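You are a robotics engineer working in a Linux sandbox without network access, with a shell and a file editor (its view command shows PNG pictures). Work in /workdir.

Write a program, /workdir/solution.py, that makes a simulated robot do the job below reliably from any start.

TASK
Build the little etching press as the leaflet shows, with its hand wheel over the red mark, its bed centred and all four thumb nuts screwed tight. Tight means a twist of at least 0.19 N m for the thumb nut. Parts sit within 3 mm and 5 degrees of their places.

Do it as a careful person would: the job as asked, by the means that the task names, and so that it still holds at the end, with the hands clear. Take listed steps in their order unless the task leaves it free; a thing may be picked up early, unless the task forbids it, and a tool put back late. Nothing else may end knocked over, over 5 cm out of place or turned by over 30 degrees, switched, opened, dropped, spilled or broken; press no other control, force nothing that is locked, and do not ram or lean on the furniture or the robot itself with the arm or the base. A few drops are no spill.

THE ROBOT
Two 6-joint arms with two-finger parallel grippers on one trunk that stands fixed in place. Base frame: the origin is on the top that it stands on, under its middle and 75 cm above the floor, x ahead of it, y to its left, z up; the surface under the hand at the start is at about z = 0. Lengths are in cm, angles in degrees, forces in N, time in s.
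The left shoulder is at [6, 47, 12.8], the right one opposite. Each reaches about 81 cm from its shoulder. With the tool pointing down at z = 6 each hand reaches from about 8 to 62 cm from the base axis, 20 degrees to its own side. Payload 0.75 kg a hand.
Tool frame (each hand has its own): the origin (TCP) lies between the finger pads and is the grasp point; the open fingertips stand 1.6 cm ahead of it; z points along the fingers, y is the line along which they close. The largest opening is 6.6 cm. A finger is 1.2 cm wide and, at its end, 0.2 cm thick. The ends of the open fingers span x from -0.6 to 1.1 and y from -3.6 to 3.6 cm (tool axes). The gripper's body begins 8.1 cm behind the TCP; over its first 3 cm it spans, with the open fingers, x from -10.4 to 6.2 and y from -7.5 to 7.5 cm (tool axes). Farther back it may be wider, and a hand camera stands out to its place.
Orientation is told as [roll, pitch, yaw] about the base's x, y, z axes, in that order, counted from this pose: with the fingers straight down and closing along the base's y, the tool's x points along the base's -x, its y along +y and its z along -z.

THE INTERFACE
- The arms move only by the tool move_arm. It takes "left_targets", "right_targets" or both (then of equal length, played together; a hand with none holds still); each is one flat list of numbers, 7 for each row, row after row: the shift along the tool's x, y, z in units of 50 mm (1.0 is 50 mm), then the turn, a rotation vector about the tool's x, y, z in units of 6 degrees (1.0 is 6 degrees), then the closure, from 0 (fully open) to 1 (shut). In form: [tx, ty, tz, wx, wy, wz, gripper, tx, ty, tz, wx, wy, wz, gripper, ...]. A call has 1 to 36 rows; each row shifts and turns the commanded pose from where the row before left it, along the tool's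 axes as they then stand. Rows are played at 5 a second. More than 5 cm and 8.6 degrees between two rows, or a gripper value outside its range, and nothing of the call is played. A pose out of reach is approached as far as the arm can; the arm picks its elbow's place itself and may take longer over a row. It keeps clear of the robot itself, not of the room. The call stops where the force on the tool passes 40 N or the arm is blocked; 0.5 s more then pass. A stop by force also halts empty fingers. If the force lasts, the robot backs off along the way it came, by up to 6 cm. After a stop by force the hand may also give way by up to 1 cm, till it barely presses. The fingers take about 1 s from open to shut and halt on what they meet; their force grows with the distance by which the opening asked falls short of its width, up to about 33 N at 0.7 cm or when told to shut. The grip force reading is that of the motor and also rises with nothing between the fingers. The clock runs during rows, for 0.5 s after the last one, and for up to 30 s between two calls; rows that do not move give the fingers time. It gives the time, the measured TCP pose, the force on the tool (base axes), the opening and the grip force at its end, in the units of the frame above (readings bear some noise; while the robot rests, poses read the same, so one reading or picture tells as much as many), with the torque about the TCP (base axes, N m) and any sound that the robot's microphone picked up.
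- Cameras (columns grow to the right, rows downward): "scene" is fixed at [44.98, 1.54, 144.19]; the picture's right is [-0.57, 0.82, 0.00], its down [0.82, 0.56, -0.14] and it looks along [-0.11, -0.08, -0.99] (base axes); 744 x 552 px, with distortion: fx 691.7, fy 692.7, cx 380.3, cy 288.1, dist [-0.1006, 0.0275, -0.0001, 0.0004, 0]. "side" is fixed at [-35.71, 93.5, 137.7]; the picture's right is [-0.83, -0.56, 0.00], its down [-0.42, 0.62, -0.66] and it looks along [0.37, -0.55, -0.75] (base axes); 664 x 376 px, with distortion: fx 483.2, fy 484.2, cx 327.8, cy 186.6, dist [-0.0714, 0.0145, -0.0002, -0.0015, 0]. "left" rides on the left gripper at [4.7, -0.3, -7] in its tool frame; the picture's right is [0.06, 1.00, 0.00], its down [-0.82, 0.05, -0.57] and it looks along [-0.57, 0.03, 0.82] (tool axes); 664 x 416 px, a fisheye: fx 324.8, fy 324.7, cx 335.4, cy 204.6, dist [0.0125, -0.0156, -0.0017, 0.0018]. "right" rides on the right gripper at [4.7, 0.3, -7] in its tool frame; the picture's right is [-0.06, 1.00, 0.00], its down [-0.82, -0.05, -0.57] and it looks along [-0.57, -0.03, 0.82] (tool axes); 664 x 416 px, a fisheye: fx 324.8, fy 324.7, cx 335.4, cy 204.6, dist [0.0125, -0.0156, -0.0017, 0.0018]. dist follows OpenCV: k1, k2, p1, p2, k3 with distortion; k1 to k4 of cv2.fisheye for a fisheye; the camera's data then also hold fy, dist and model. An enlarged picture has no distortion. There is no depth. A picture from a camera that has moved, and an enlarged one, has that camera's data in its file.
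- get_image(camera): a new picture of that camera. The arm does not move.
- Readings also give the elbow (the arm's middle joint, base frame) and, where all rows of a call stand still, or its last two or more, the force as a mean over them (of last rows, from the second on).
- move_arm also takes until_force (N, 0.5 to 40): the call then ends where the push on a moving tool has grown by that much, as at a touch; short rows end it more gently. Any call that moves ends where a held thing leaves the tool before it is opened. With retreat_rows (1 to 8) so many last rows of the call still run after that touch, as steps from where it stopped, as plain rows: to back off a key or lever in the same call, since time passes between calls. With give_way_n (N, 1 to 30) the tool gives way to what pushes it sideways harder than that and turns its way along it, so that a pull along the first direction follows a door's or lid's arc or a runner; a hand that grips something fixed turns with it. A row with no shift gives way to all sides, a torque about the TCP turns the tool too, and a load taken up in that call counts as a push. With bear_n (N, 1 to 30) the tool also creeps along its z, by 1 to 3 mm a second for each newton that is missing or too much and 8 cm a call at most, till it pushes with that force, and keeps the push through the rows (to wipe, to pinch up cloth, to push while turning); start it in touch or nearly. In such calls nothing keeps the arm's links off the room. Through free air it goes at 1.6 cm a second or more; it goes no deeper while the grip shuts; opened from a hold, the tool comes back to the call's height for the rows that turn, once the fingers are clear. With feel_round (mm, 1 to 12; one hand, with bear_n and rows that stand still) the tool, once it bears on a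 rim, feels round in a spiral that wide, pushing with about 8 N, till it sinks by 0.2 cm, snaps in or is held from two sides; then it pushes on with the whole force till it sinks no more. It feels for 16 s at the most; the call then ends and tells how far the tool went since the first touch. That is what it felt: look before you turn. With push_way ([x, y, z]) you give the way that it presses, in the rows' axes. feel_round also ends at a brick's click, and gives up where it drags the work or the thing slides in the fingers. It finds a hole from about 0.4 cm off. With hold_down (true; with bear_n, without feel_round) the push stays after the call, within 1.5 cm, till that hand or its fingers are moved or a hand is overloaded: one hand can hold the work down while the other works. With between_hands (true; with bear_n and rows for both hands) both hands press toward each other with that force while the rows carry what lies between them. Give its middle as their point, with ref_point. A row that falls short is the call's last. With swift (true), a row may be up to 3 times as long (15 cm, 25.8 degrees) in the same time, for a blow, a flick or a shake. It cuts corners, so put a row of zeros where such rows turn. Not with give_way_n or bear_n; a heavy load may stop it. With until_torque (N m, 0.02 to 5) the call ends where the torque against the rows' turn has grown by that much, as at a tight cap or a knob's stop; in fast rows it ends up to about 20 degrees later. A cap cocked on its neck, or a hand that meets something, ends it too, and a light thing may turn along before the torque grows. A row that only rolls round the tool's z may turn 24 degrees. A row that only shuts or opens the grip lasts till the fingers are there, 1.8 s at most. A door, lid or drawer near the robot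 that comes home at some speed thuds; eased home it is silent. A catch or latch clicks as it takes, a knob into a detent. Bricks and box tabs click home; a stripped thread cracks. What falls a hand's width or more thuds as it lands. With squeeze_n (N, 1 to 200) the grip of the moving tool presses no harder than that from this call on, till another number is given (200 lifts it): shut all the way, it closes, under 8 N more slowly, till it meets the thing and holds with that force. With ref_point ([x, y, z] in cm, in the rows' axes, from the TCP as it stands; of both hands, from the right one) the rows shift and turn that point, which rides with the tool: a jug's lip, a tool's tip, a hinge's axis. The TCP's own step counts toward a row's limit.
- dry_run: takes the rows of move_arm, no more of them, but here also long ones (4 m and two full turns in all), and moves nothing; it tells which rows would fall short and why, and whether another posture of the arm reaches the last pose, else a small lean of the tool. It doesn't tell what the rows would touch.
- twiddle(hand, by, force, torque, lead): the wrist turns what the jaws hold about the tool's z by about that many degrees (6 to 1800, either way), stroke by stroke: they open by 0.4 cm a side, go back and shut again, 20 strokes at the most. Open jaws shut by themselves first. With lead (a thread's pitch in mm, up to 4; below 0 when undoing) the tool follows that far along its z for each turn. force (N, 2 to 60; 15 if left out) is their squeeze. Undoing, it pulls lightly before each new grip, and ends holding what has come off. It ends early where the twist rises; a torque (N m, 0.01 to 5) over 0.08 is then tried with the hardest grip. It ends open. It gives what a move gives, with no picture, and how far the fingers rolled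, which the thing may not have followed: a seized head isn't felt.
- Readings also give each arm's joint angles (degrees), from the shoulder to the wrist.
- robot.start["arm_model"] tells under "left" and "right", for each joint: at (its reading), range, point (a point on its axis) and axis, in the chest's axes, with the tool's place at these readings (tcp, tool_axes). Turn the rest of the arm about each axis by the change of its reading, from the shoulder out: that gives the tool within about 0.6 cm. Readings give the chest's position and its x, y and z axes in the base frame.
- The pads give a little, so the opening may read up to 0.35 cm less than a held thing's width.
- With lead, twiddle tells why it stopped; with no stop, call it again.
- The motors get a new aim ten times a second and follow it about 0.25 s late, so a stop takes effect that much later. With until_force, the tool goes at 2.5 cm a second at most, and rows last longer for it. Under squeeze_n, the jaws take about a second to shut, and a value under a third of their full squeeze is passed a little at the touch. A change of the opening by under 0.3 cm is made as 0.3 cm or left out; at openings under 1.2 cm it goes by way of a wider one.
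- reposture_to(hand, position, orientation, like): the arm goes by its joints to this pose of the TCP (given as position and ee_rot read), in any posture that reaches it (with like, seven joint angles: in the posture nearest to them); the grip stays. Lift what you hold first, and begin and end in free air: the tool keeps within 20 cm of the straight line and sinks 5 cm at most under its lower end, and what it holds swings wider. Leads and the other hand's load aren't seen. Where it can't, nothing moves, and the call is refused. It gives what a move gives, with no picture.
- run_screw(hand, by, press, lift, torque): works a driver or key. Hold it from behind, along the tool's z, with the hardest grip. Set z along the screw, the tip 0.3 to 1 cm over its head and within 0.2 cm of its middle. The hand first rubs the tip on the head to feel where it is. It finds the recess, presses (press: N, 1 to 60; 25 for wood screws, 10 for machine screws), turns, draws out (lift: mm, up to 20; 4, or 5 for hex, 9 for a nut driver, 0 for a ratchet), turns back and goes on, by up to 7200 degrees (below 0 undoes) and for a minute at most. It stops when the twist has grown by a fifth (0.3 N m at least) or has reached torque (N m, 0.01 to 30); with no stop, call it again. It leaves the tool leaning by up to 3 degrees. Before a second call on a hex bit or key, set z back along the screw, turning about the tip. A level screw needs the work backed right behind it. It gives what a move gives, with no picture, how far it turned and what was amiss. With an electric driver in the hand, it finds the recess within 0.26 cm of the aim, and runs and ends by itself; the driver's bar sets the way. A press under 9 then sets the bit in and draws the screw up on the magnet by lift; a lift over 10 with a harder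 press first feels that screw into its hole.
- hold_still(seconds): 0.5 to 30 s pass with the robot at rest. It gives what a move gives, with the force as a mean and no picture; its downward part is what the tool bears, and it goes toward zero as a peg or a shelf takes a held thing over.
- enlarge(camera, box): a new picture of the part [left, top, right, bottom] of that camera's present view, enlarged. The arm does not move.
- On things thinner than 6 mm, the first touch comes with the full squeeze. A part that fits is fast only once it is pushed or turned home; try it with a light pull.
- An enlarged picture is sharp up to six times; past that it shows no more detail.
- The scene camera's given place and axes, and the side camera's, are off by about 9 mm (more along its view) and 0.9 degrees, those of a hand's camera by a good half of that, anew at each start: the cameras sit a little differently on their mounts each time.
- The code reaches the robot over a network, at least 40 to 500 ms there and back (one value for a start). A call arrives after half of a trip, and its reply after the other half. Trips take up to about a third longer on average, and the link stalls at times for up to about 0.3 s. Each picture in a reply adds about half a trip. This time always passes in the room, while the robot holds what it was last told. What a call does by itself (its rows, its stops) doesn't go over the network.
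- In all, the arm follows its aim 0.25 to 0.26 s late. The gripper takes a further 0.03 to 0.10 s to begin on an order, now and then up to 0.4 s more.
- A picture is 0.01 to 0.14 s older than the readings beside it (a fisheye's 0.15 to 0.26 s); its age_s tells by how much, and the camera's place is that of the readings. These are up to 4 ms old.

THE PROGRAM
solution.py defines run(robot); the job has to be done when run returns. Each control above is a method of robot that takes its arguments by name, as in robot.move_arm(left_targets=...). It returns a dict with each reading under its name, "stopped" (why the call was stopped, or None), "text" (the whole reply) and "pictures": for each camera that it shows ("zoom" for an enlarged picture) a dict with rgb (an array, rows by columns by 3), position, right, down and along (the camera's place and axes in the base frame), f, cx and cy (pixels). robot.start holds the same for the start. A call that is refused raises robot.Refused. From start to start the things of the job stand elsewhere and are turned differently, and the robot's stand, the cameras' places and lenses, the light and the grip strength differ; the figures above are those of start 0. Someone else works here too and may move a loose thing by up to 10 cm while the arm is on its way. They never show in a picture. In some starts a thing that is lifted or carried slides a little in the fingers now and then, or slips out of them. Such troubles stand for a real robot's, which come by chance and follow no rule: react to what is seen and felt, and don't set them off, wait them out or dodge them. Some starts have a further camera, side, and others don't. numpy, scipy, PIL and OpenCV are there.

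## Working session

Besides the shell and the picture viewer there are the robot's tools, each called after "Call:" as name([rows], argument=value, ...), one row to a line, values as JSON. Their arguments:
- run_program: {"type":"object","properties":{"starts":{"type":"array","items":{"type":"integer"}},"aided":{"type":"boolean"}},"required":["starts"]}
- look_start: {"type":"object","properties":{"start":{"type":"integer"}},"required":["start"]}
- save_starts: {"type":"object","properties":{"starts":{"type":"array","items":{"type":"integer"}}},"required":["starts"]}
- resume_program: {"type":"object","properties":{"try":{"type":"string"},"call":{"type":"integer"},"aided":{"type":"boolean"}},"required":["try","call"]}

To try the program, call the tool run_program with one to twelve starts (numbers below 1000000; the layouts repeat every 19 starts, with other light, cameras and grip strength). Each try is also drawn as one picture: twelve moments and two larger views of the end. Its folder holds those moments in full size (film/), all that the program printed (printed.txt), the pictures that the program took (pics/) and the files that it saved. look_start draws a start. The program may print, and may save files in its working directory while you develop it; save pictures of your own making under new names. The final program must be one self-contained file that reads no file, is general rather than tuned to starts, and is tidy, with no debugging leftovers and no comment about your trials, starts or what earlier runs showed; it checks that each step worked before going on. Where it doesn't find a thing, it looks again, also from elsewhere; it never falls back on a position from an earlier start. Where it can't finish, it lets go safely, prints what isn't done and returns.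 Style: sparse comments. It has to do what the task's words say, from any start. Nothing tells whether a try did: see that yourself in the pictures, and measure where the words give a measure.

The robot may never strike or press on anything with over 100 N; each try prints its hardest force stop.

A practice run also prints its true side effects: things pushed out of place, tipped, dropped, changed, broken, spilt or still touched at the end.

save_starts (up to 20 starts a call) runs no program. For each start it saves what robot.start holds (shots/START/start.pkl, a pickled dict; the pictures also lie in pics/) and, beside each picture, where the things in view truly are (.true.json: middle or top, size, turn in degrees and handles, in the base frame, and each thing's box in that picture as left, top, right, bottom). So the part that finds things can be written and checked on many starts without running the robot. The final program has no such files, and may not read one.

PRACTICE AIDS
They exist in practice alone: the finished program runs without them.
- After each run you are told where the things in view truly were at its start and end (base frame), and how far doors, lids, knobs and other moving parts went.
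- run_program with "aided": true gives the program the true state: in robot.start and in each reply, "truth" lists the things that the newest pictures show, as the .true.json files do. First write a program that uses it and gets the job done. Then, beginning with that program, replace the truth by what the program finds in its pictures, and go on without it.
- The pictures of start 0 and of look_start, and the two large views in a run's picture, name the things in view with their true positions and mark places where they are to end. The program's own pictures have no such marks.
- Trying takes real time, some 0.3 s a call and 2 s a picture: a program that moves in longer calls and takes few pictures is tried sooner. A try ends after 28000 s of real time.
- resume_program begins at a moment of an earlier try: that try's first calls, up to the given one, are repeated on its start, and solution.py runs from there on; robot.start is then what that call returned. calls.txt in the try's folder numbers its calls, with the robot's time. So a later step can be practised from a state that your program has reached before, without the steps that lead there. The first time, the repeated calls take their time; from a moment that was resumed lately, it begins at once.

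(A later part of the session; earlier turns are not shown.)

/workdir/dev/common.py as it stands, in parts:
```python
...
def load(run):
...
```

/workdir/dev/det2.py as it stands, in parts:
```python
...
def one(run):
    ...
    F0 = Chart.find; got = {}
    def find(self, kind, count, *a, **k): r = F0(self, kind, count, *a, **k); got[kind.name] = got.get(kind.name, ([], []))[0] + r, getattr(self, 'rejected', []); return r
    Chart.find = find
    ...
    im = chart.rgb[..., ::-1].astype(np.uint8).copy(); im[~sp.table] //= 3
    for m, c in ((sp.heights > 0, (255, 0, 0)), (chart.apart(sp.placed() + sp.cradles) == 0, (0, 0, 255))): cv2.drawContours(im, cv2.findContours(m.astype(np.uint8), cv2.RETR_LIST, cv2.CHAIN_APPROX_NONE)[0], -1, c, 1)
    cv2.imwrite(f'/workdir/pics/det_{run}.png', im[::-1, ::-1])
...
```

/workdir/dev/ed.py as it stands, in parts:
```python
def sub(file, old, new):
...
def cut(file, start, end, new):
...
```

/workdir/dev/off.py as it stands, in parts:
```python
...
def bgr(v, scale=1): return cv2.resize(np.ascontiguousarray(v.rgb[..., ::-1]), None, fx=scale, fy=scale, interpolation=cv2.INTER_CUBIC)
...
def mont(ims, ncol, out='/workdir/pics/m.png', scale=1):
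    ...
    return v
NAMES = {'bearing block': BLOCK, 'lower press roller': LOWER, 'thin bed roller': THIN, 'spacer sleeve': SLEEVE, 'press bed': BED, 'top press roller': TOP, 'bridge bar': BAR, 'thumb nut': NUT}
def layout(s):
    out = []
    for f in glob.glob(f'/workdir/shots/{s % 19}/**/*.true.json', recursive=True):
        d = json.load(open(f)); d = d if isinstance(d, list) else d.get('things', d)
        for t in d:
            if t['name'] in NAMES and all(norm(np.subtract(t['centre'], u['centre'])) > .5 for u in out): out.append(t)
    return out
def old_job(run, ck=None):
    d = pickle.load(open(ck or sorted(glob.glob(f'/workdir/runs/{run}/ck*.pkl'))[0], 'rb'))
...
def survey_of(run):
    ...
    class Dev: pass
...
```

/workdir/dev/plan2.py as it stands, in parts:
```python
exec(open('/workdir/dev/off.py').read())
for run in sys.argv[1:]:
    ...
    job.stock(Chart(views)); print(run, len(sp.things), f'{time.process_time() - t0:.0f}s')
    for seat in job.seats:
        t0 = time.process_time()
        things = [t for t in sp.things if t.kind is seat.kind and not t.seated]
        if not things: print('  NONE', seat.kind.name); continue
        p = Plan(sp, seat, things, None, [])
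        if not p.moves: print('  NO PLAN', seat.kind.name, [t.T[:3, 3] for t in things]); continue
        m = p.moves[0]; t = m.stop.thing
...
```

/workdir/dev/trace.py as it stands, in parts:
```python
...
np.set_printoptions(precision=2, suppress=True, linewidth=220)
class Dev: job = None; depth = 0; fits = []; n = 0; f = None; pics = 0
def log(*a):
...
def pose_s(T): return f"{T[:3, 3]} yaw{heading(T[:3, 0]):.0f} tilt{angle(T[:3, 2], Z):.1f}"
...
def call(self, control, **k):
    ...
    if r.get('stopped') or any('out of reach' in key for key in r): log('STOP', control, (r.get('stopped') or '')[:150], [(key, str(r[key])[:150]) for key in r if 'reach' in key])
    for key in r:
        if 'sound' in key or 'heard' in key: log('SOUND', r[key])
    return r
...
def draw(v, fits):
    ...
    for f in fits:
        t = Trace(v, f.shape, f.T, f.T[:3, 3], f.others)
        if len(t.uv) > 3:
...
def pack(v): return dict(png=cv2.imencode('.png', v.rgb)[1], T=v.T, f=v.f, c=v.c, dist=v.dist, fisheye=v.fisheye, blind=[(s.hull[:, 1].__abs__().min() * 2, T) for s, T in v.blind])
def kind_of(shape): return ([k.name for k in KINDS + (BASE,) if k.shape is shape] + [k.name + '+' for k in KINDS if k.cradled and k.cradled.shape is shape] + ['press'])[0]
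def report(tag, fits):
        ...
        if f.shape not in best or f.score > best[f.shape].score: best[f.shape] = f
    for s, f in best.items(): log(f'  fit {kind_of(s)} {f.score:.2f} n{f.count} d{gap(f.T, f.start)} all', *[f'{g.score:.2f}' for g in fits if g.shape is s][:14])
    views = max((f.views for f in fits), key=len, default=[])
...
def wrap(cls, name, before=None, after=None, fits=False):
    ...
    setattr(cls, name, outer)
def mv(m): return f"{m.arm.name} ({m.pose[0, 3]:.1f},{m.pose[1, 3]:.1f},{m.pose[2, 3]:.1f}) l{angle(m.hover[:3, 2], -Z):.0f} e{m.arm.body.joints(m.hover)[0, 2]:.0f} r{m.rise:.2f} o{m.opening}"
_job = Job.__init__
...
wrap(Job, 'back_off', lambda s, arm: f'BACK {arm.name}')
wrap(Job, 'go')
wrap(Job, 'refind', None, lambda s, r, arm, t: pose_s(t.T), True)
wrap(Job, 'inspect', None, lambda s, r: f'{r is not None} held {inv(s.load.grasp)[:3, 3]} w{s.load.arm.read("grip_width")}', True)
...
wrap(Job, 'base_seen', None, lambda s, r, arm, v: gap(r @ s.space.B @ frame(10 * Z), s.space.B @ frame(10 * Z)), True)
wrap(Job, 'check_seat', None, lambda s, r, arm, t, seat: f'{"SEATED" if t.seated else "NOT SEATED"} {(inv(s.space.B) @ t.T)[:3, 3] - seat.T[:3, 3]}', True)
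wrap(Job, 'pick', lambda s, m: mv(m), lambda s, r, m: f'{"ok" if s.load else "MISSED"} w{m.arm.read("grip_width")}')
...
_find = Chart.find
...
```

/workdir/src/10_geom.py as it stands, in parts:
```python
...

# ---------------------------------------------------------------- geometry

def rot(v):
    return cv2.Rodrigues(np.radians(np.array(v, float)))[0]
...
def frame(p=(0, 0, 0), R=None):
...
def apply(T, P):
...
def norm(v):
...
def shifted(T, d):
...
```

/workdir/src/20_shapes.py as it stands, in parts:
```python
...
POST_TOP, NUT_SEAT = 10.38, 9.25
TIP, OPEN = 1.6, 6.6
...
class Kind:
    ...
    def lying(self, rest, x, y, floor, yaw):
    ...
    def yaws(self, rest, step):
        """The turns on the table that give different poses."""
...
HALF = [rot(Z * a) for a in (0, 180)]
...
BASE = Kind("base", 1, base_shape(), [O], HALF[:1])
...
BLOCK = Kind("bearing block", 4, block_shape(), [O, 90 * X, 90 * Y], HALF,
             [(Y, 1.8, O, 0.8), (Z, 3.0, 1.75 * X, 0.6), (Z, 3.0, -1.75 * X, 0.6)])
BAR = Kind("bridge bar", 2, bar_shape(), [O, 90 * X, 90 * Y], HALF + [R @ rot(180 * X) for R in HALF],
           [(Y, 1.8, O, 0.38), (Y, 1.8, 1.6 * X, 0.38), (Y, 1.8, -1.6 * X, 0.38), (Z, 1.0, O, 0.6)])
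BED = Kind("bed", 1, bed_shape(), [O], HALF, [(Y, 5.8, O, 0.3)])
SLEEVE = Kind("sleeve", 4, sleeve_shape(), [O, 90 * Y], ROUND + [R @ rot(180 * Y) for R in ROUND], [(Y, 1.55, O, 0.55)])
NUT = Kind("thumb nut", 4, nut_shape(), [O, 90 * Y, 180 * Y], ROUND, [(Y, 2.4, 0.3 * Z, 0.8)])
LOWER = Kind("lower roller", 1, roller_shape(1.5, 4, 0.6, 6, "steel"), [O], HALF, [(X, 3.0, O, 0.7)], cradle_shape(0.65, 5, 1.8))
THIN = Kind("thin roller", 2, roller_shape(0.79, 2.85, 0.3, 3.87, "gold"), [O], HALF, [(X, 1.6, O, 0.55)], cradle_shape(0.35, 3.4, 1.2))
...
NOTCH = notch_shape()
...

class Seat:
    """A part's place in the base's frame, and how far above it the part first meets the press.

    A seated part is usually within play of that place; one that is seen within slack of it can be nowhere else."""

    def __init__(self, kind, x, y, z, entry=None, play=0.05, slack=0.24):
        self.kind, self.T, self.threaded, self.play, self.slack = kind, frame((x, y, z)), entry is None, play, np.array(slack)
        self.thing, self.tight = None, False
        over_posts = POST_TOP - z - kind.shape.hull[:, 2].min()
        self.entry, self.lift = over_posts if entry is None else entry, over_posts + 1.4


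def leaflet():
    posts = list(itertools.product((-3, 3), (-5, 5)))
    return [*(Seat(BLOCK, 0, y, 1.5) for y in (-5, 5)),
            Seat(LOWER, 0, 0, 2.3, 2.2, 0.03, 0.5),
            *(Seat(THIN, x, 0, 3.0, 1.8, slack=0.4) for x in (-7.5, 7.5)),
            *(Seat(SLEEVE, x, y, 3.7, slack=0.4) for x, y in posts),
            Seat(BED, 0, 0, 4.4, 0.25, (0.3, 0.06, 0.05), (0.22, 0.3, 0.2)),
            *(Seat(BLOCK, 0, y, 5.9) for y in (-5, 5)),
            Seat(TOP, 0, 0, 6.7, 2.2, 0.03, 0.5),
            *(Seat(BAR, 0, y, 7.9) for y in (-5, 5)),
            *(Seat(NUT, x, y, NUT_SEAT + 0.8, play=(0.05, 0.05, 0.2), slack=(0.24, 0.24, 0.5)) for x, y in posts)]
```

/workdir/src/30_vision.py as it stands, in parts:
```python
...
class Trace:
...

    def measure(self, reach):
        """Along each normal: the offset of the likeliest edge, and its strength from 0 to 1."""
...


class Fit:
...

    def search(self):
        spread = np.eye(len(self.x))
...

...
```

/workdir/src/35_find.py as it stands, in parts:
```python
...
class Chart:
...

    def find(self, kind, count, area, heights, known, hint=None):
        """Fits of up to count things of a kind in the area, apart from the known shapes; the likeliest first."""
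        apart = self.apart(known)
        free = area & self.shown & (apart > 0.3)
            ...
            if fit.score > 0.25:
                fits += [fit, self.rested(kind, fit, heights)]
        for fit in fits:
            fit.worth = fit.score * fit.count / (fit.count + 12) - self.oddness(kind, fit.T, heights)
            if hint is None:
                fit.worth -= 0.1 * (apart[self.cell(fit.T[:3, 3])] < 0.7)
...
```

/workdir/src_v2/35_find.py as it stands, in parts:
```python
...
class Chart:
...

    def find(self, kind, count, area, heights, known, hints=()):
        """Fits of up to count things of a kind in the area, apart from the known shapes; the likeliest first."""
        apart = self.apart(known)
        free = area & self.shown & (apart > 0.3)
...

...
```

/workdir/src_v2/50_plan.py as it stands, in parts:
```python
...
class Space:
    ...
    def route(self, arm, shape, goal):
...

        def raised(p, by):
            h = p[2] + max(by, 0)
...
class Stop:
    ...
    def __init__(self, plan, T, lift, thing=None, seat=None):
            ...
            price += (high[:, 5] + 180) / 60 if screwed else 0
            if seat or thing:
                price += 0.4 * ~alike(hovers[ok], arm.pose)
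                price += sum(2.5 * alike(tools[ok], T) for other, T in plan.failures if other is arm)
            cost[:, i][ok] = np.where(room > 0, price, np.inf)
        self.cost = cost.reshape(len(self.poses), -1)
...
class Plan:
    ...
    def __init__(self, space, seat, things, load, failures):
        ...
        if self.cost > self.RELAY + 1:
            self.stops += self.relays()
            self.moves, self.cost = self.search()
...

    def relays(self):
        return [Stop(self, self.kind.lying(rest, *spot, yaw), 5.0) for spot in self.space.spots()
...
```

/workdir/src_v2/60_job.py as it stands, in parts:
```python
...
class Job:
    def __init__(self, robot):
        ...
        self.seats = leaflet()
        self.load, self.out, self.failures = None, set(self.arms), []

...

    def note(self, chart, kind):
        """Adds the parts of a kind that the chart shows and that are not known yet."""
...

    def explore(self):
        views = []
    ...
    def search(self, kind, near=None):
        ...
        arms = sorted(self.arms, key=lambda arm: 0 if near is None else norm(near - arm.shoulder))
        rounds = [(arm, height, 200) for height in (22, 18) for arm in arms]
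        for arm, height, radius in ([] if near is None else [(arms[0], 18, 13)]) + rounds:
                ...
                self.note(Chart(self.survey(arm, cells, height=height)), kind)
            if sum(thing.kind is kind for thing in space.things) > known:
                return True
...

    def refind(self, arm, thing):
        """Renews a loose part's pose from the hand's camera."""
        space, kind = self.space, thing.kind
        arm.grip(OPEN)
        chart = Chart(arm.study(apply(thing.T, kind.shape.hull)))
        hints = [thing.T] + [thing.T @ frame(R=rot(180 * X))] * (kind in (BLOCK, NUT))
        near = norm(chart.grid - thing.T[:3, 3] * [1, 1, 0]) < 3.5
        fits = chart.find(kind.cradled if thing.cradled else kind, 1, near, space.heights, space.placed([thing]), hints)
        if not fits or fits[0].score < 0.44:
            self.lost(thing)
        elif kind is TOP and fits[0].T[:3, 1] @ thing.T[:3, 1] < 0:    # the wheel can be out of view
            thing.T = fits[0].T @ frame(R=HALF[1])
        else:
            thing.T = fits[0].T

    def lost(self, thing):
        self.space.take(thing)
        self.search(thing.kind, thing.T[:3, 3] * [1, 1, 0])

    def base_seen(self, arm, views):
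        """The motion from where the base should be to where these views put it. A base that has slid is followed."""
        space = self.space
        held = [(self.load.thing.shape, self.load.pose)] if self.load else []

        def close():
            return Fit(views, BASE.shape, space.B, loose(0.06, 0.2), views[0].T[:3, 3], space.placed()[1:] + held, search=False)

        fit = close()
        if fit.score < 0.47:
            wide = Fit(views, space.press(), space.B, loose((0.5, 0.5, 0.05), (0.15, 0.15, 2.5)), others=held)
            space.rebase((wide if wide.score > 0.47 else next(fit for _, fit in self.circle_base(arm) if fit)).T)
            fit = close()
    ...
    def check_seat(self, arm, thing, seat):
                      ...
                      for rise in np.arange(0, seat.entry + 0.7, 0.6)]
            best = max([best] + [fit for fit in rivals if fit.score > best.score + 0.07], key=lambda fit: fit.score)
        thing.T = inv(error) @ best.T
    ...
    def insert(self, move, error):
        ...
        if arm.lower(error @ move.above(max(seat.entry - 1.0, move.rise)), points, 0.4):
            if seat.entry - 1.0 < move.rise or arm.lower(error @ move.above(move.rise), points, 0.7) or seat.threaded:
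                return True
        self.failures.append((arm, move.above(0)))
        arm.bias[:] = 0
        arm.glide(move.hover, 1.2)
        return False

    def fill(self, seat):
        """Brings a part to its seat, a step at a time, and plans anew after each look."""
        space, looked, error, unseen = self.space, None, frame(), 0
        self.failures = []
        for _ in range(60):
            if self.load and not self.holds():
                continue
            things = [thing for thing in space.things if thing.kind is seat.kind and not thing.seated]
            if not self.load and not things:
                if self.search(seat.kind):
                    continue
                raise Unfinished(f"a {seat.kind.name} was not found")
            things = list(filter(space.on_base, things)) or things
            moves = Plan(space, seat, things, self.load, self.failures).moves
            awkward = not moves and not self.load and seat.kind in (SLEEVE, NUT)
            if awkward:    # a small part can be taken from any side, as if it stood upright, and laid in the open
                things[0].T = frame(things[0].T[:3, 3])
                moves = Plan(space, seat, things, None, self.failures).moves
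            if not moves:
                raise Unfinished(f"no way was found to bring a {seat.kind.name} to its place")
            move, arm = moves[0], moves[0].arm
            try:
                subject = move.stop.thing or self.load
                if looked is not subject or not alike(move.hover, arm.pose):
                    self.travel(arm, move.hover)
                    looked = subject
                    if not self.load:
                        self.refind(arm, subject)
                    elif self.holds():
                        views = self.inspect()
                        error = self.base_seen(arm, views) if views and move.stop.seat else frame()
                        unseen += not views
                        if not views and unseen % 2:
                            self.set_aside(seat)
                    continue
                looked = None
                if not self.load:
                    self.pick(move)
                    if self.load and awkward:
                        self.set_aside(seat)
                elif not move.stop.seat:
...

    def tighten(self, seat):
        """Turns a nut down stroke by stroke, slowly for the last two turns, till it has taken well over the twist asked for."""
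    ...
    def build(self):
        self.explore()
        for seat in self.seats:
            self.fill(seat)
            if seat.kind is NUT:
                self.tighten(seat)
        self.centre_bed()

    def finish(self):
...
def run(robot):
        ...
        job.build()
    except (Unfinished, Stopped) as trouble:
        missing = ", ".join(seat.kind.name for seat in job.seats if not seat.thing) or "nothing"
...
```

```bash
cd /workdir && python3 - <<'E'
exec(open('/workdir/dev/ed.py').read())
sub('35', '''                fits += [fit, self.rested(kind, fit, heights)]
        for fit in fits:
            fit.worth = fit.score * fit.count / (fit.count + 12) - self.oddness(kind, fit.T, heights)
''', '''                fits += [fit, self.rested(kind, fit, heights)]
        for fit, bonus in zip(fits, itertools.cycle((-0.025, 0))):
            fit.worth = fit.score * fit.count / (fit.count + 12) - self.oddness(kind, fit.T, heights) + bonus
''')
cut('50', '        def raised(p, by):', '\n\n# ------', '''        def raised(p, height, near=29):
            h = p[2] + max(height - lowest(p[None])[0], 0)
            p = np.r_[p[0], np.clip(p[1], near, np.sqrt((a + b - 1.2) ** 2 - h * h)), h, p[3:]]
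            p[4] -= max(0, joints(p[None])[0, 4] - arm.limits[1, 4] + 6)
            return p

        def stray(p, by):
            return p + max(by, 0) * RNG.normal(size=6) * [12, 5, 0, 15, 15, 40]

        def spare(Q):
            poses = arm.body.poses(Q)
            return np.minimum(self.clearance(shape, poses), self.height(shape, poses))

        def path(*points):
            steps = [3 + int(norm(d * [0.6, 0.8, 0.8, 0.3, 0.3, 0.15])) for d in np.diff(points, axis=0)]
            return joints(np.concatenate([np.linspace(p, n, count)[1:] for p, n, count in zip(points, points[1:], steps)]))

        def free(Q, *ends):
            ends = joints(np.array(ends))
            return self.room(arm, Q).min() > self.room(arm, ends).min(initial=0) - 0.5 and spare(Q).min() >= spare(ends).min(initial=1) - 0.15

        def exits(p):
            for i in range(70):
                end = raised(stray(p, (i - 3) / 30), CRUISE + 3 * (i // 2 % 2), max(29 - i // 4, 22))
                way = [p, np.r_[p[:2], p[2] + i % 2 * (end[2] - p[2]) / 2, p[3:]], end]
                if free(path(*way), p):
                    yield way

        first, last = polar(arm.q), polar(goal)
        near = norm(arm.body.poses(goal)[0, :3, 3] - arm.pose[:3, 3]) < 8
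        if (near or lowest(np.linspace(first, last, 9)).min() > CRUISE) and free(path(first, last), first, last):
            return path(first, last)
        for i, out, back in zip(range(24), itertools.cycle(exits(first)), itertools.cycle(exits(last))):
            middle = [raised(stray((out[-1] + back[-1]) / 2, i / 20), CRUISE + RNG.uniform(0, 6))] * (i > 3)
            if free(path(out[-1], *middle, back[-1]), out[-1], back[-1]):
                return path(*out, *middle, *back[::-1])
        return None
''')
sub('50', '''            if seat or thing:
                price += 0.4 * ~alike(hovers[ok], arm.pose)
                price += sum(2.5 * alike(tools[ok], T) for other, T in plan.failures if other is arm)
''', '''            price += 0.4 * ~alike(hovers[ok], arm.pose) * bool(seat or thing)
            price += sum(2.5 * alike(tools[ok], T) for other, T in plan.failures if other is arm)
''')
cut('50', '    def relays(self):', '    def search(self):', '''    def relays(self, rests):
        return [Stop(self, self.kind.lying(rest, *spot, yaw), 5.0) for spot in self.space.spots()
                for rest in rests for yaw in self.kind.yaws(rest, 30)]

    def aside(self):
        """The cheapest way to lay the load on the table: flat if that can be done, else as it hangs."""
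        for rests in (self.kind.rests, [DOWN @ self.grasps[-1, :3, :3].T]):
            stops = self.relays(rests)
            while np.isfinite(costs := [stop.cost[:, self.held].min() for stop in stops]).any():
                if move := stops[np.argmin(costs)].move(self.held):
                    return move
        raise Stopped("no free place")

''')
sub('50', "self.stops += self.relays()", "self.stops += self.relays(self.kind.rests)")
cut('20', 'class Seat:', None, '''class Seat:
    """A part's place in the base's frame, and how far above it the part first meets the press.

    A seated part is usually within play of that place; one that is seen within slack of it (shifts and turns) can be nowhere else."""

    def __init__(self, kind, x, y, z, entry=None, play=0.05, slack=(0.24, 0.24, 0.24, 3.5, 3.5, 3.5)):
        self.kind, self.T, self.threaded, self.play, self.slack = kind, frame((x, y, z)), entry is None, play, slack
        self.thing, self.tight = None, False
        over_posts = POST_TOP - z - kind.shape.hull[:, 2].min()
        self.entry, self.lift = over_posts if entry is None else entry, over_posts + 1.4


def leaflet():
    posts, in_slots = list(itertools.product((-3, 3), (-5, 5))), (0.3, 0.8, 0.8, 7, 180, 3)
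    return [*(Seat(BLOCK, 0, y, 1.5) for y in (-5, 5)),
            Seat(LOWER, 0, 0, 2.3, 2.2, 0.03, in_slots),
            *(Seat(THIN, x, 0, 3.0, 1.8, slack=in_slots) for x in (-7.5, 7.5)),
            *(Seat(SLEEVE, x, y, 3.7, slack=(0.3, 0.3, 0.45, 8, 8, 180)) for x, y in posts),
            Seat(BED, 0, 0, 4.4, 0.25, (0.3, 0.06, 0.05), (1.0, 0.3, 0.22, 2.5, 1.5, 2)),
            *(Seat(BLOCK, 0, y, 5.9) for y in (-5, 5)),
            Seat(TOP, 0, 0, 6.7, 2.2, 0.03, in_slots),
            *(Seat(BAR, 0, y, 7.9) for y in (-5, 5)),
            *(Seat(NUT, x, y, NUT_SEAT + 0.8, play=(0.05, 0.05, 0.2), slack=(0.24, 0.24, 0.5, 6, 6, 180)) for x, y in posts)]
''')
# job
sub('60', "self.load, self.out, self.failures = None, set(self.arms), []", "self.load, self.out = None, set(self.arms)\n        self.failures, self.doubts = [], []    # tool poses that did not work; places where no part was to be had")
cut('60', '    def note(self', '    def explore', '''    def note(self, chart, kind, least=0.3):
        """Adds the parts of a kind that the chart shows and that are not known yet."""
        space = self.space
        area = space.table & chart.clear & (chart.grid[..., 0] > -1) & (sum(norm(chart.grid - p) < 1.5 for p in self.doubts) < 2)
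        for form in filter(None, (kind.cradled, kind)):
            missing = kind.count - sum(thing.kind is kind for thing in space.things)
            known = space.placed() + space.cradles() * (form is kind)
            for fit in chart.find(form, missing, area, space.heights, known) if missing else ():
                if fit.worth > least:
                    space.things.append(Thing(kind, fit.T, form is not kind))
                    reach = apply(fit.T, kind.shape.hull)
                    space.far, space.outer = max(space.far, reach[:, 0].max() + 2), max(space.outer, np.abs(reach[:, 1]).max() + 4.5)

''')
cut('60', '        rounds = [(arm, height, 200)', '            if sum(thing.kind is kind for thing in space.things) > known', '''        rounds = [(arm, height, 200, least) for height, least in ((22, 0.42), (18, 0.3)) for arm in arms]
        for arm, height, radius, least in [(arms[0], 18, 13, 0.4)] * (near is not None) + rounds:
            cells = self.cells(arm)
            cells = cells if near is None else cells[norm(cells - near) < radius]
            if len(cells):
                arm.grip(OPEN)
                self.note(Chart(self.survey(arm, cells, height=height)), kind, least)
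''')
cut('60', '    def refind(self', '    def base_seen', '''    def refind(self, arm, thing):
        """Renews a loose part's pose from the hand's camera."""
        space, kind = self.space, thing.kind
        arm.grip(OPEN)
        views, others = arm.study(apply(thing.T, kind.shape.hull)), space.placed([thing])
        if space.on_base(thing):
            fits = [Fit(views, kind.shape, thing.T, loose(0.25, 3.0), others=others)]
        else:
            near = norm(Chart.grid - thing.T[:3, 3] * [1, 1, 0]) < 3.5
            fits = Chart(views).find(kind.cradled if thing.cradled else kind, 1, near, space.heights, others, thing.T)
        if not fits or (fits[0].score - 0.25) * np.sqrt(fits[0].count) < 1.9:
            self.lost(thing)
        elif kind is TOP and fits[0].T[:3, 1] @ thing.T[:3, 1] < 0:    # the wheel can be out of view
            thing.T = fits[0].T @ frame(R=HALF[1])
        else:
            thing.T = fits[0].T

    def examine(self, thing):
        """Renews the pose of a part that no grasp is known for."""
        arm = self.nearest(thing.T[:3, 3])
        for spin in RNG.uniform(-150, 150, 8):
            with contextlib.suppress(Stopped):
                self.travel(arm, self.vantage(arm, thing.T[:3, 3], spin, 0, 0))
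                return self.refind(arm, thing)

    def lost(self, thing):
        self.space.take(thing)
        self.doubts.append(thing.T[:3, 3] * [1, 1, 0])
        self.search(thing.kind, self.doubts[-1])

''')
cut('60', '            best = max([best] + [fit for fit in rivals', '    def measure', '''            rivals = [fit for fit in rivals if fit.score > best.score + 0.07 and fit.T[2, 3] > best.T[2, 3] - 0.15]
            best = max(rivals + [best], key=lambda fit: fit.score)
        thing.T = inv(error) @ best.T
        if best.score < 0.3:
            self.lost(thing)
        elif (np.abs(gap(inv(place) @ thing.T, frame())) <= seat.slack).all():
            thing.T, thing.seated, seat.thing = place, True, thing

''')
sub('60', '''move.above(move.rise), points, 0.7) or seat.threaded:
                return True
''', '''move.above(move.rise), points, 0.7) or seat.threaded:
                if seat.kind in (BLOCK, BAR):    # their play on the posts goes outward, away from the rollers' ends
                    arm.glide(shifted(error @ move.above(move.rise), 0.035 * seat.T[1, 3] * self.space.B[:3, 1]))
                return True
''')
cut('60', '    def fill(self', '    def tighten', '''    def fill(self, seat):
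        """Brings a part to its seat, a step at a time, and plans anew after each look."""
        space, looked, error, unseen = self.space, None, frame(), 0
        self.failures, self.doubts = [], []
        for _ in range(70):
            if self.load and not self.holds():
                continue
            things = [thing for thing in space.things if thing.kind is seat.kind and not thing.seated]
            if not self.load and not things:
                if self.search(seat.kind):
                    continue
                raise Unfinished(f"no {seat.kind.name} was found that the fingers can take")
            things = list(filter(space.on_base, things)) or things
            moves = Plan(space, seat, things, self.load, self.failures).moves
            if not moves and not self.load and looked is not things[0]:
                looked = things[0]
                self.examine(looked)
                continue
            awkward = not moves and not self.load and seat.kind.small
            if awkward:    # a small part can be taken from any side, as if it stood upright, and laid in the open
                things[0].T = frame(things[0].T[:3, 3])
                moves = Plan(space, seat, things, None, self.failures).moves
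            if not moves:
                self.set_aside(seat) if self.load else self.lost(things[0])
                continue
            move, arm = moves[0], moves[0].arm
            try:
                subject = move.stop.thing or self.load
                if looked is not subject or not alike(move.hover, arm.pose):
                    self.travel(arm, move.hover)
                    looked = subject
                    if not self.load:
                        self.refind(arm, subject)
                    elif self.holds():
                        views = self.inspect()
                        error = self.base_seen(arm, views) if views and move.stop.seat else frame()
                        unseen += not views
                        if not views and unseen % 2:
                            self.set_aside(seat)
                    continue
                looked = None
                if not self.load:
                    self.pick(move)
                    if self.load and awkward:
                        self.set_aside(seat)
                elif not move.stop.seat:
                    self.put_down(move)
                elif self.insert(move, error):
                    thing = self.load.thing
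                    self.release(move)
                    thing.T = move.pose
                    self.check_seat(arm, thing, seat)
                    if seat.thing:
                        return
            except Stopped:
                looked = None
                self.failures.append((arm, move.above(0)))
                self.back_off(arm)
        raise Unfinished(f"a {seat.kind.name} would not go into its place")

''')
sub('60', '''                self.tighten(seat)
        self.centre_bed()''', '''                self.tighten(seat)
            if seat.kind is BED or seat is self.seats[-1]:
                self.centre_bed()''')
sub('60', '''        self.explore()
        for seat in self.seats:
            self.fill(seat)''', '''        self.explore()
        self.assemble(self.seats)

    def assemble(self, seats):
        for seat in seats:
            self.fill(seat)''')
# trace
sub('trace', '''def find(self, kind, count, area, heights, known, hints=()):
    n = len(Dev.fits); r = _find(self, kind, count, area, heights, known, hints)
    if not hints:''', '''def find(self, kind, count, area, heights, known, hint=None):
    n = len(Dev.fits); r = _find(self, kind, count, area, heights, known, hint)
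    if hint is None:''')
cut('trace', '''        for seat in job.seats:
            if not seat.thing: job.fill(seat)''', '    except (Unf', '''        for seat in job.seats:
            if not seat.thing: job.fill(seat); fresh = True
            else: fresh = False
            if seat.kind is NUT and not seat.tight: job.tighten(seat)
            if seat.kind is BED and fresh or seat is job.seats[-1]: job.centre_bed()
''')
sub('60', '''        self.assemble(self.seats)

    def assemble(self, seats):
        for seat in seats:
''', '''        for seat in self.seats:
''')
sub('trace', "t = Trace(v, f.shape, f.T, f.T[:3, 3], f.others)", "t = Trace(v, f.shape, f.T, f.T[:3, 3], f.others, f.x[-1] * f.SWELL)")
sub('trace', "+ ['press'])[0]", "+ ['notch' if shape is NOTCH else 'press'])[0]")
sub('trace', '''    for key in r:
        if 'sound' ''', '''    for t in r.get('truth') or []: Dev.truth.setdefault(t['name'], []).append((Dev.n, t))
    for key in r:
        if 'sound' ''')
sub('trace', "f = None; pics = 0", "f = None; pics = 0; truth = {}")
sub('trace', "def mv(m):", '''NAMES = {'bearing block': BLOCK, 'lower press roller': LOWER, 'thin bed roller': THIN, 'spacer sleeve': SLEEVE, 'press bed': BED, 'top press roller': TOP, 'bridge bar': BAR, 'thumb nut': NUT}
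def true(job, thing, T=None):
    T = thing.T if T is None else T; base = [v[-1][1] for k, v in Dev.truth.items() if 'base' in k]
    ts = [t for k, v in Dev.truth.items() if NAMES.get(k) is thing.kind for n, t in v if n > Dev.n - 3]
    if not ts or not base: return ''
    c = apply(T, (thing.shape.hull.min(0) + thing.shape.hull.max(0)) / 2); off = np.r_[job.space.B[:2, 3] - base[0]['centre'][:2], 0]
    t = min(ts, key=lambda t: norm(t['centre'] + off - c)); d = t['centre'] + off - c
    return f" TRUE {d.round(1)} t{t.get('tilt')}" if norm(d) < 4 else ''
def mv(m):''')
sub('trace', "lambda s, r, arm, t: pose_s(t.T), True)", "lambda s, r, arm, t: pose_s(t.T) + true(s, t), True)")
sub('trace', "- seat.T[:3, 3]}', True)", "- seat.T[:3, 3]}' + true(s, t), True)")
sub('trace', "wrap(Job, 'go')", "wrap(Job, 'go'); wrap(Job, 'examine', lambda s, t: 'EXAMINE')")
sub('trace', "n{f.count} d{gap(f.T, f.start)} all'", "n{f.count} d{gap(f.T, f.start)} s{f.x[-1] * 4:.0f} all'")
E
python3 - <<'E'
import json,glob
d=json.load(open('/workdir/shots/3/pics/000_scene.true.json')); d = d if isinstance(d, list) else d.get('things', d)
print([(t['name'],t.get('centre'),t.get('top')) for t in d if 'base' in t['name'] or 'leaf' in t['name'] or 'mat' in t['name'] or 'press' in t['name']])
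E
python3 - <<'E'
exec(open('/workdir/dev/ed.py').read())
sub('det2', "got[kind.name] = got.get(kind.name, ([], []))[0] + r, getattr(self, 'rejected', []); return r", "got[kind.name] = got.get(kind.name, ([], []))[0] + r, []; return r")
sub('det2', "sp.cradles)", "sp.cradles())")
E
time python3 dev/det2.py
```

```text
[('lower press roller', [37.8, 17.0, 2.6], None), ('press bed', [36.6, -15.2, 1.4], None), ('top press roller', [39.9, -31.6, 3.9], None)]
011_start0 35s top 0.57 | bed 0.52 | bea 0.54 0.44 0.40 0.39 | bri 0.50 0.50 | thi 0.58 0.56 | thu 0.69 0.58 0.56 0.48 | low 0.41 | sle 0.55 0.54 0.49 0.45
011_start3 31s top 0.56 | bed 0.66 | bea 0.54 0.53 0.51 0.45 | bri 0.67 0.66 | thi 0.69 0.64 | thu 0.58 0.57 0.52 0.51 | low 0.44 | sle 0.64 0.49 0.47 0.39!0.6@[ 21. -33.   1.]t0
011_start13 33s top 0.50 | bed 0.67 | bea 0.69 0.58 0.56 0.53 | bri 0.70 0.67 | thi 0.59 0.58 | thu 0.59 0.58 0.52 0.43 | low 0.48 | sle 0.60 0.51 0.47 0.45
011_start17 33s top 0.49 | bed 0.72 | bea 0.63 0.62 0.61 0.52 | bri 0.79 0.66 | thi 0.71 0.69 | thu 0.67 0.54 0.53 0.51 | low 0.62 | sle 0.54!0.3@[ 19. -44.   1.]t90 0.54 0.48 MISS
014_start20 33s top 0.45 | bed 0.65 | bea 0.54 0.52 0.50 0.46 | bri 0.63 0.57 | thi 0.57 0.56 | thu 0.51 0.49 0.46 0.45 | low 0.54 | sle 0.63 0.57 0.51 0.47
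014_start25 31s top 0.51 | bed 0.64 | bea 0.55 0.53 0.51 0.50 | bri 0.66 0.60 | thi 0.70 0.64 | thu 0.65 0.64 0.58 0.55 | low 0.47 | sle 0.55 0.51 0.50 0.48
014_start27 33s top 0.46 | bed 0.59 | bea 0.67 0.67 0.64 0.57 | bri 0.75 0.63 | thi 0.74 0.62 | thu 0.54 0.50 0.49 0.38 | low 0.55 | sle 0.54 0.52 0.49 0.44
014_start28 34s top 0.47 | bed 0.53 | bea 0.46 0.44 0.41 0.35 | bri 0.59 0.50 | thi 0.42 0.37 | thu 0.54 0.39 0.35 0.34 | low 0.48 | sle 0.53 0.48!0.7@[ 18. -42.   1.]t2 0.47 0.41
014_start30 33s top 0.44 | bed 0.52 | bea 0.71 0.58 0.52 0.51 | bri 0.74 0.68 | thi 0.63 0.61 | thu 0.67 0.58 0.56 0.52 | low 0.49 | sle 0.52 0.51 0.48 0.47
014_start34 35s top 0.60 | bed 0.62 | bea 0.72 0.63 0.61 0.39 | bri 0.70 0.69 | thi 0.73 0.71 | thu 0.68 0.62 0.55 0.51 | low 0.55 | sle 0.61 0.55 0.49 0.42
real	2m50.546s
user	5m33.678s
sys	0m0.609s
```

```bash
cd /workdir && cat > /tmp/a.py <<'E'
exec(open('/workdir/dev/off.py').read())
job, views, truth = survey_of('011_start17'); sp=job.space
chart=Chart(views); sp.table, sp.mat = chart.ground(sp.B); sp.rebase(sp.B)
S=[t for t in truth if t[0] is SLEEVE]; ims=[]
for _,c,tilt in S:
    print(c,tilt,sp.table[Chart.cell(c)],chart.clear[Chart.cell(c)])
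    w=[v.sharpness(c[None])[0] for v in views]
    for i in np.argsort(w)[:-4:-1]:
        u=views[i].project(c).round().astype(int); p=cv2.copyMakeBorder(bgr(views[i]),30,30,30,30,0)[u[1]:u[1]+60,u[0]:u[0]+60]
        p=cv2.resize(p,None,fx=3,fy=3,interpolation=cv2.INTER_CUBIC); cv2.putText(p,f'{w[i]:.2f}',(2,14),0,.5,(0,255,0)); ims.append(p)
    vs=[views[i] for i in np.argsort(w)[:-4:-1]]
    for rest in SLEEVE.rests:
        for yaw in SLEEVE.yaws(rest,45):
            f=Fit(vs,SLEEVE.shape,SLEEVE.lying(rest,c[0],c[1],sp.heights[Chart.cell(c)],yaw),loose((.4,.4,.3),(4,4,14))); r=chart.rested(SLEEVE,f,sp.heights)
            print(f' {f.score:.2f}/{f.count} {r.score:.2f}',end=' |')
    print()
mont(ims,6)
print(np.round(chart.guesses(SLEEVE,SLEEVE.rests[1],sp.table&chart.clear&(chart.apart([(BASE.shape,sp.B)])>.3),40),0)[:,:2].tolist())
E
python3 /tmp/a.py
```

```text
[ 23.02 -32.08   1.5 ] 0 True True
 0.58/224 0.57 | 0.50/220 0.47 | 0.50/209 0.49 | 0.44/235 0.40 | 0.56/228 0.47 |
[ 50.82 -29.32   0.7 ] 90 True True
 0.39/223 0.38 | 0.54/213 0.53 | 0.34/195 0.34 | 0.33/239 0.31 | 0.35/240 0.35 |
[ 18.85 -43.79   0.7 ] 0 True True
 0.55/216 0.55 | 0.45/246 0.41 | 0.39/237 0.32 | 0.57/205 0.50 | 0.38/225 0.36 |
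[ 19.74 -38.28   0.7 ] 90 True True
 0.46/217 0.43 | 0.63/205 0.62 | 0.44/219 0.35 | 0.49/206 0.48 | 0.37/220 0.37 |
[[23.0, -32.0], [25.0, 33.0], [24.0, 27.0], [28.0, 39.0], [30.0, 27.0], [19.0, -44.0], [38.0, 17.0], [31.0, 22.0], [38.0, -40.0], [23.0, 22.0], [41.0, -40.0], [54.0, 19.0], [26.0, 27.0], [28.0, 27.0], [38.0, 15.0], [38.0, -38.0], [44.0, 38.0], [26.0, 35.0], [30.0, -33.0], [27.0, 37.0], [41.0, -38.0], [51.0, 21.0], [38.0, 8.0], [18.0, -16.0], [37.0, -49.0], [38.0, 10.0], [40.0, -32.0], [36.0, 17.0], [53.0, 20.0], [40.0, -36.0], [29.0, -53.0], [36.0, 31.0], [27.0, 27.0], [49.0, 24.0], [38.0, -32.0], [30.0, -35.0], [42.0, 31.0], [22.0, 34.0], [36.0, -15.0], [36.0, 7.0]]
```

View /workdir/pics/m.png

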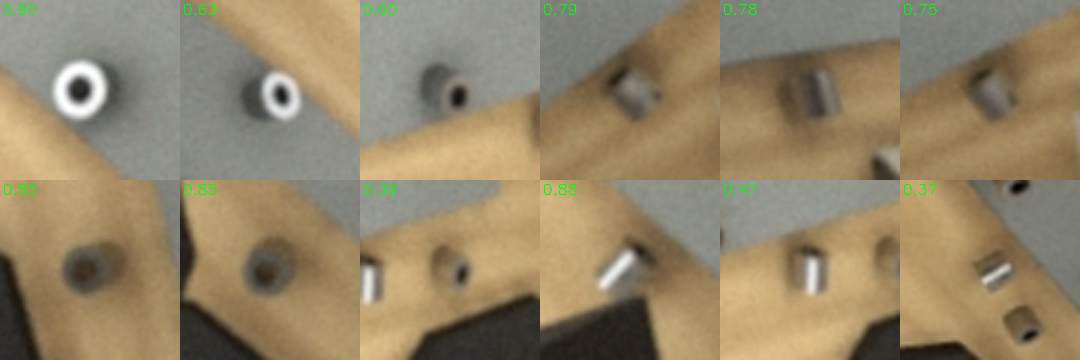

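```bash
cd /workdir && ls && wc -l src/*.py dev/*.py
```

```text
dev
pics
runs
shots
solution.py
src
src_v1
src_v2
start0
tab.py
   201 src/10_geom.py
   200 src/20_shapes.py
   243 src/30_vision.py
   185 src/35_find.py
   254 src/40_arm.py
   304 src/50_plan.py
   508 src/60_job.py
    39 dev/ba0.py
     7 dev/build.py
    20 dev/cal1.py
    51 dev/cal2.py
    21 dev/cal3.py
    11 dev/cal4.py
    51 dev/common.py
    19 dev/det1.py
    26 dev/det2.py
    24 dev/det3.py
    16 dev/det4.py
    17 dev/dry1.py
    20 dev/dry2.py
    22 dev/dry3.py
    12 dev/dry4.py
     6 dev/ed.py
    12 dev/fine1.py
    16 dev/fing1.py
    37 dev/fing2.py
    22 dev/fr1.py
    26 dev/fr2.py
    22 dev/fr3.py
    12 dev/geo1.py
    27 dev/geo2.py
    16 dev/hand1.py
    21 dev/ins.py
    21 dev/kin.py
    82 dev/lib0.py
    12 dev/mont.py
    20 dev/mos1.py
    19 dev/nut1.py
    73 dev/off.py
     2 dev/only3.py
     2 dev/onlynut.py
    79 dev/p_cal.py
    17 dev/p_dry.py
    20 dev/p_fine.py
    48 dev/p_fric.py
    17 dev/p_screw.py
    34 dev/plan1.py
    13 dev/plan2.py
    14 dev/plot.py
    16 dev/rol1.py
     9 dev/rol2.py
    43 dev/rol3.py
    14 dev/rol4.py
    21 dev/rol5.py
    20 dev/room.py
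    17 dev/sb1.py
    65 dev/shapes_p.py
    16 dev/slip.py
    12 dev/stats.py
     2 dev/survey_only.py
   138 dev/trace.py
    12 dev/zm.py
  3326 total
```

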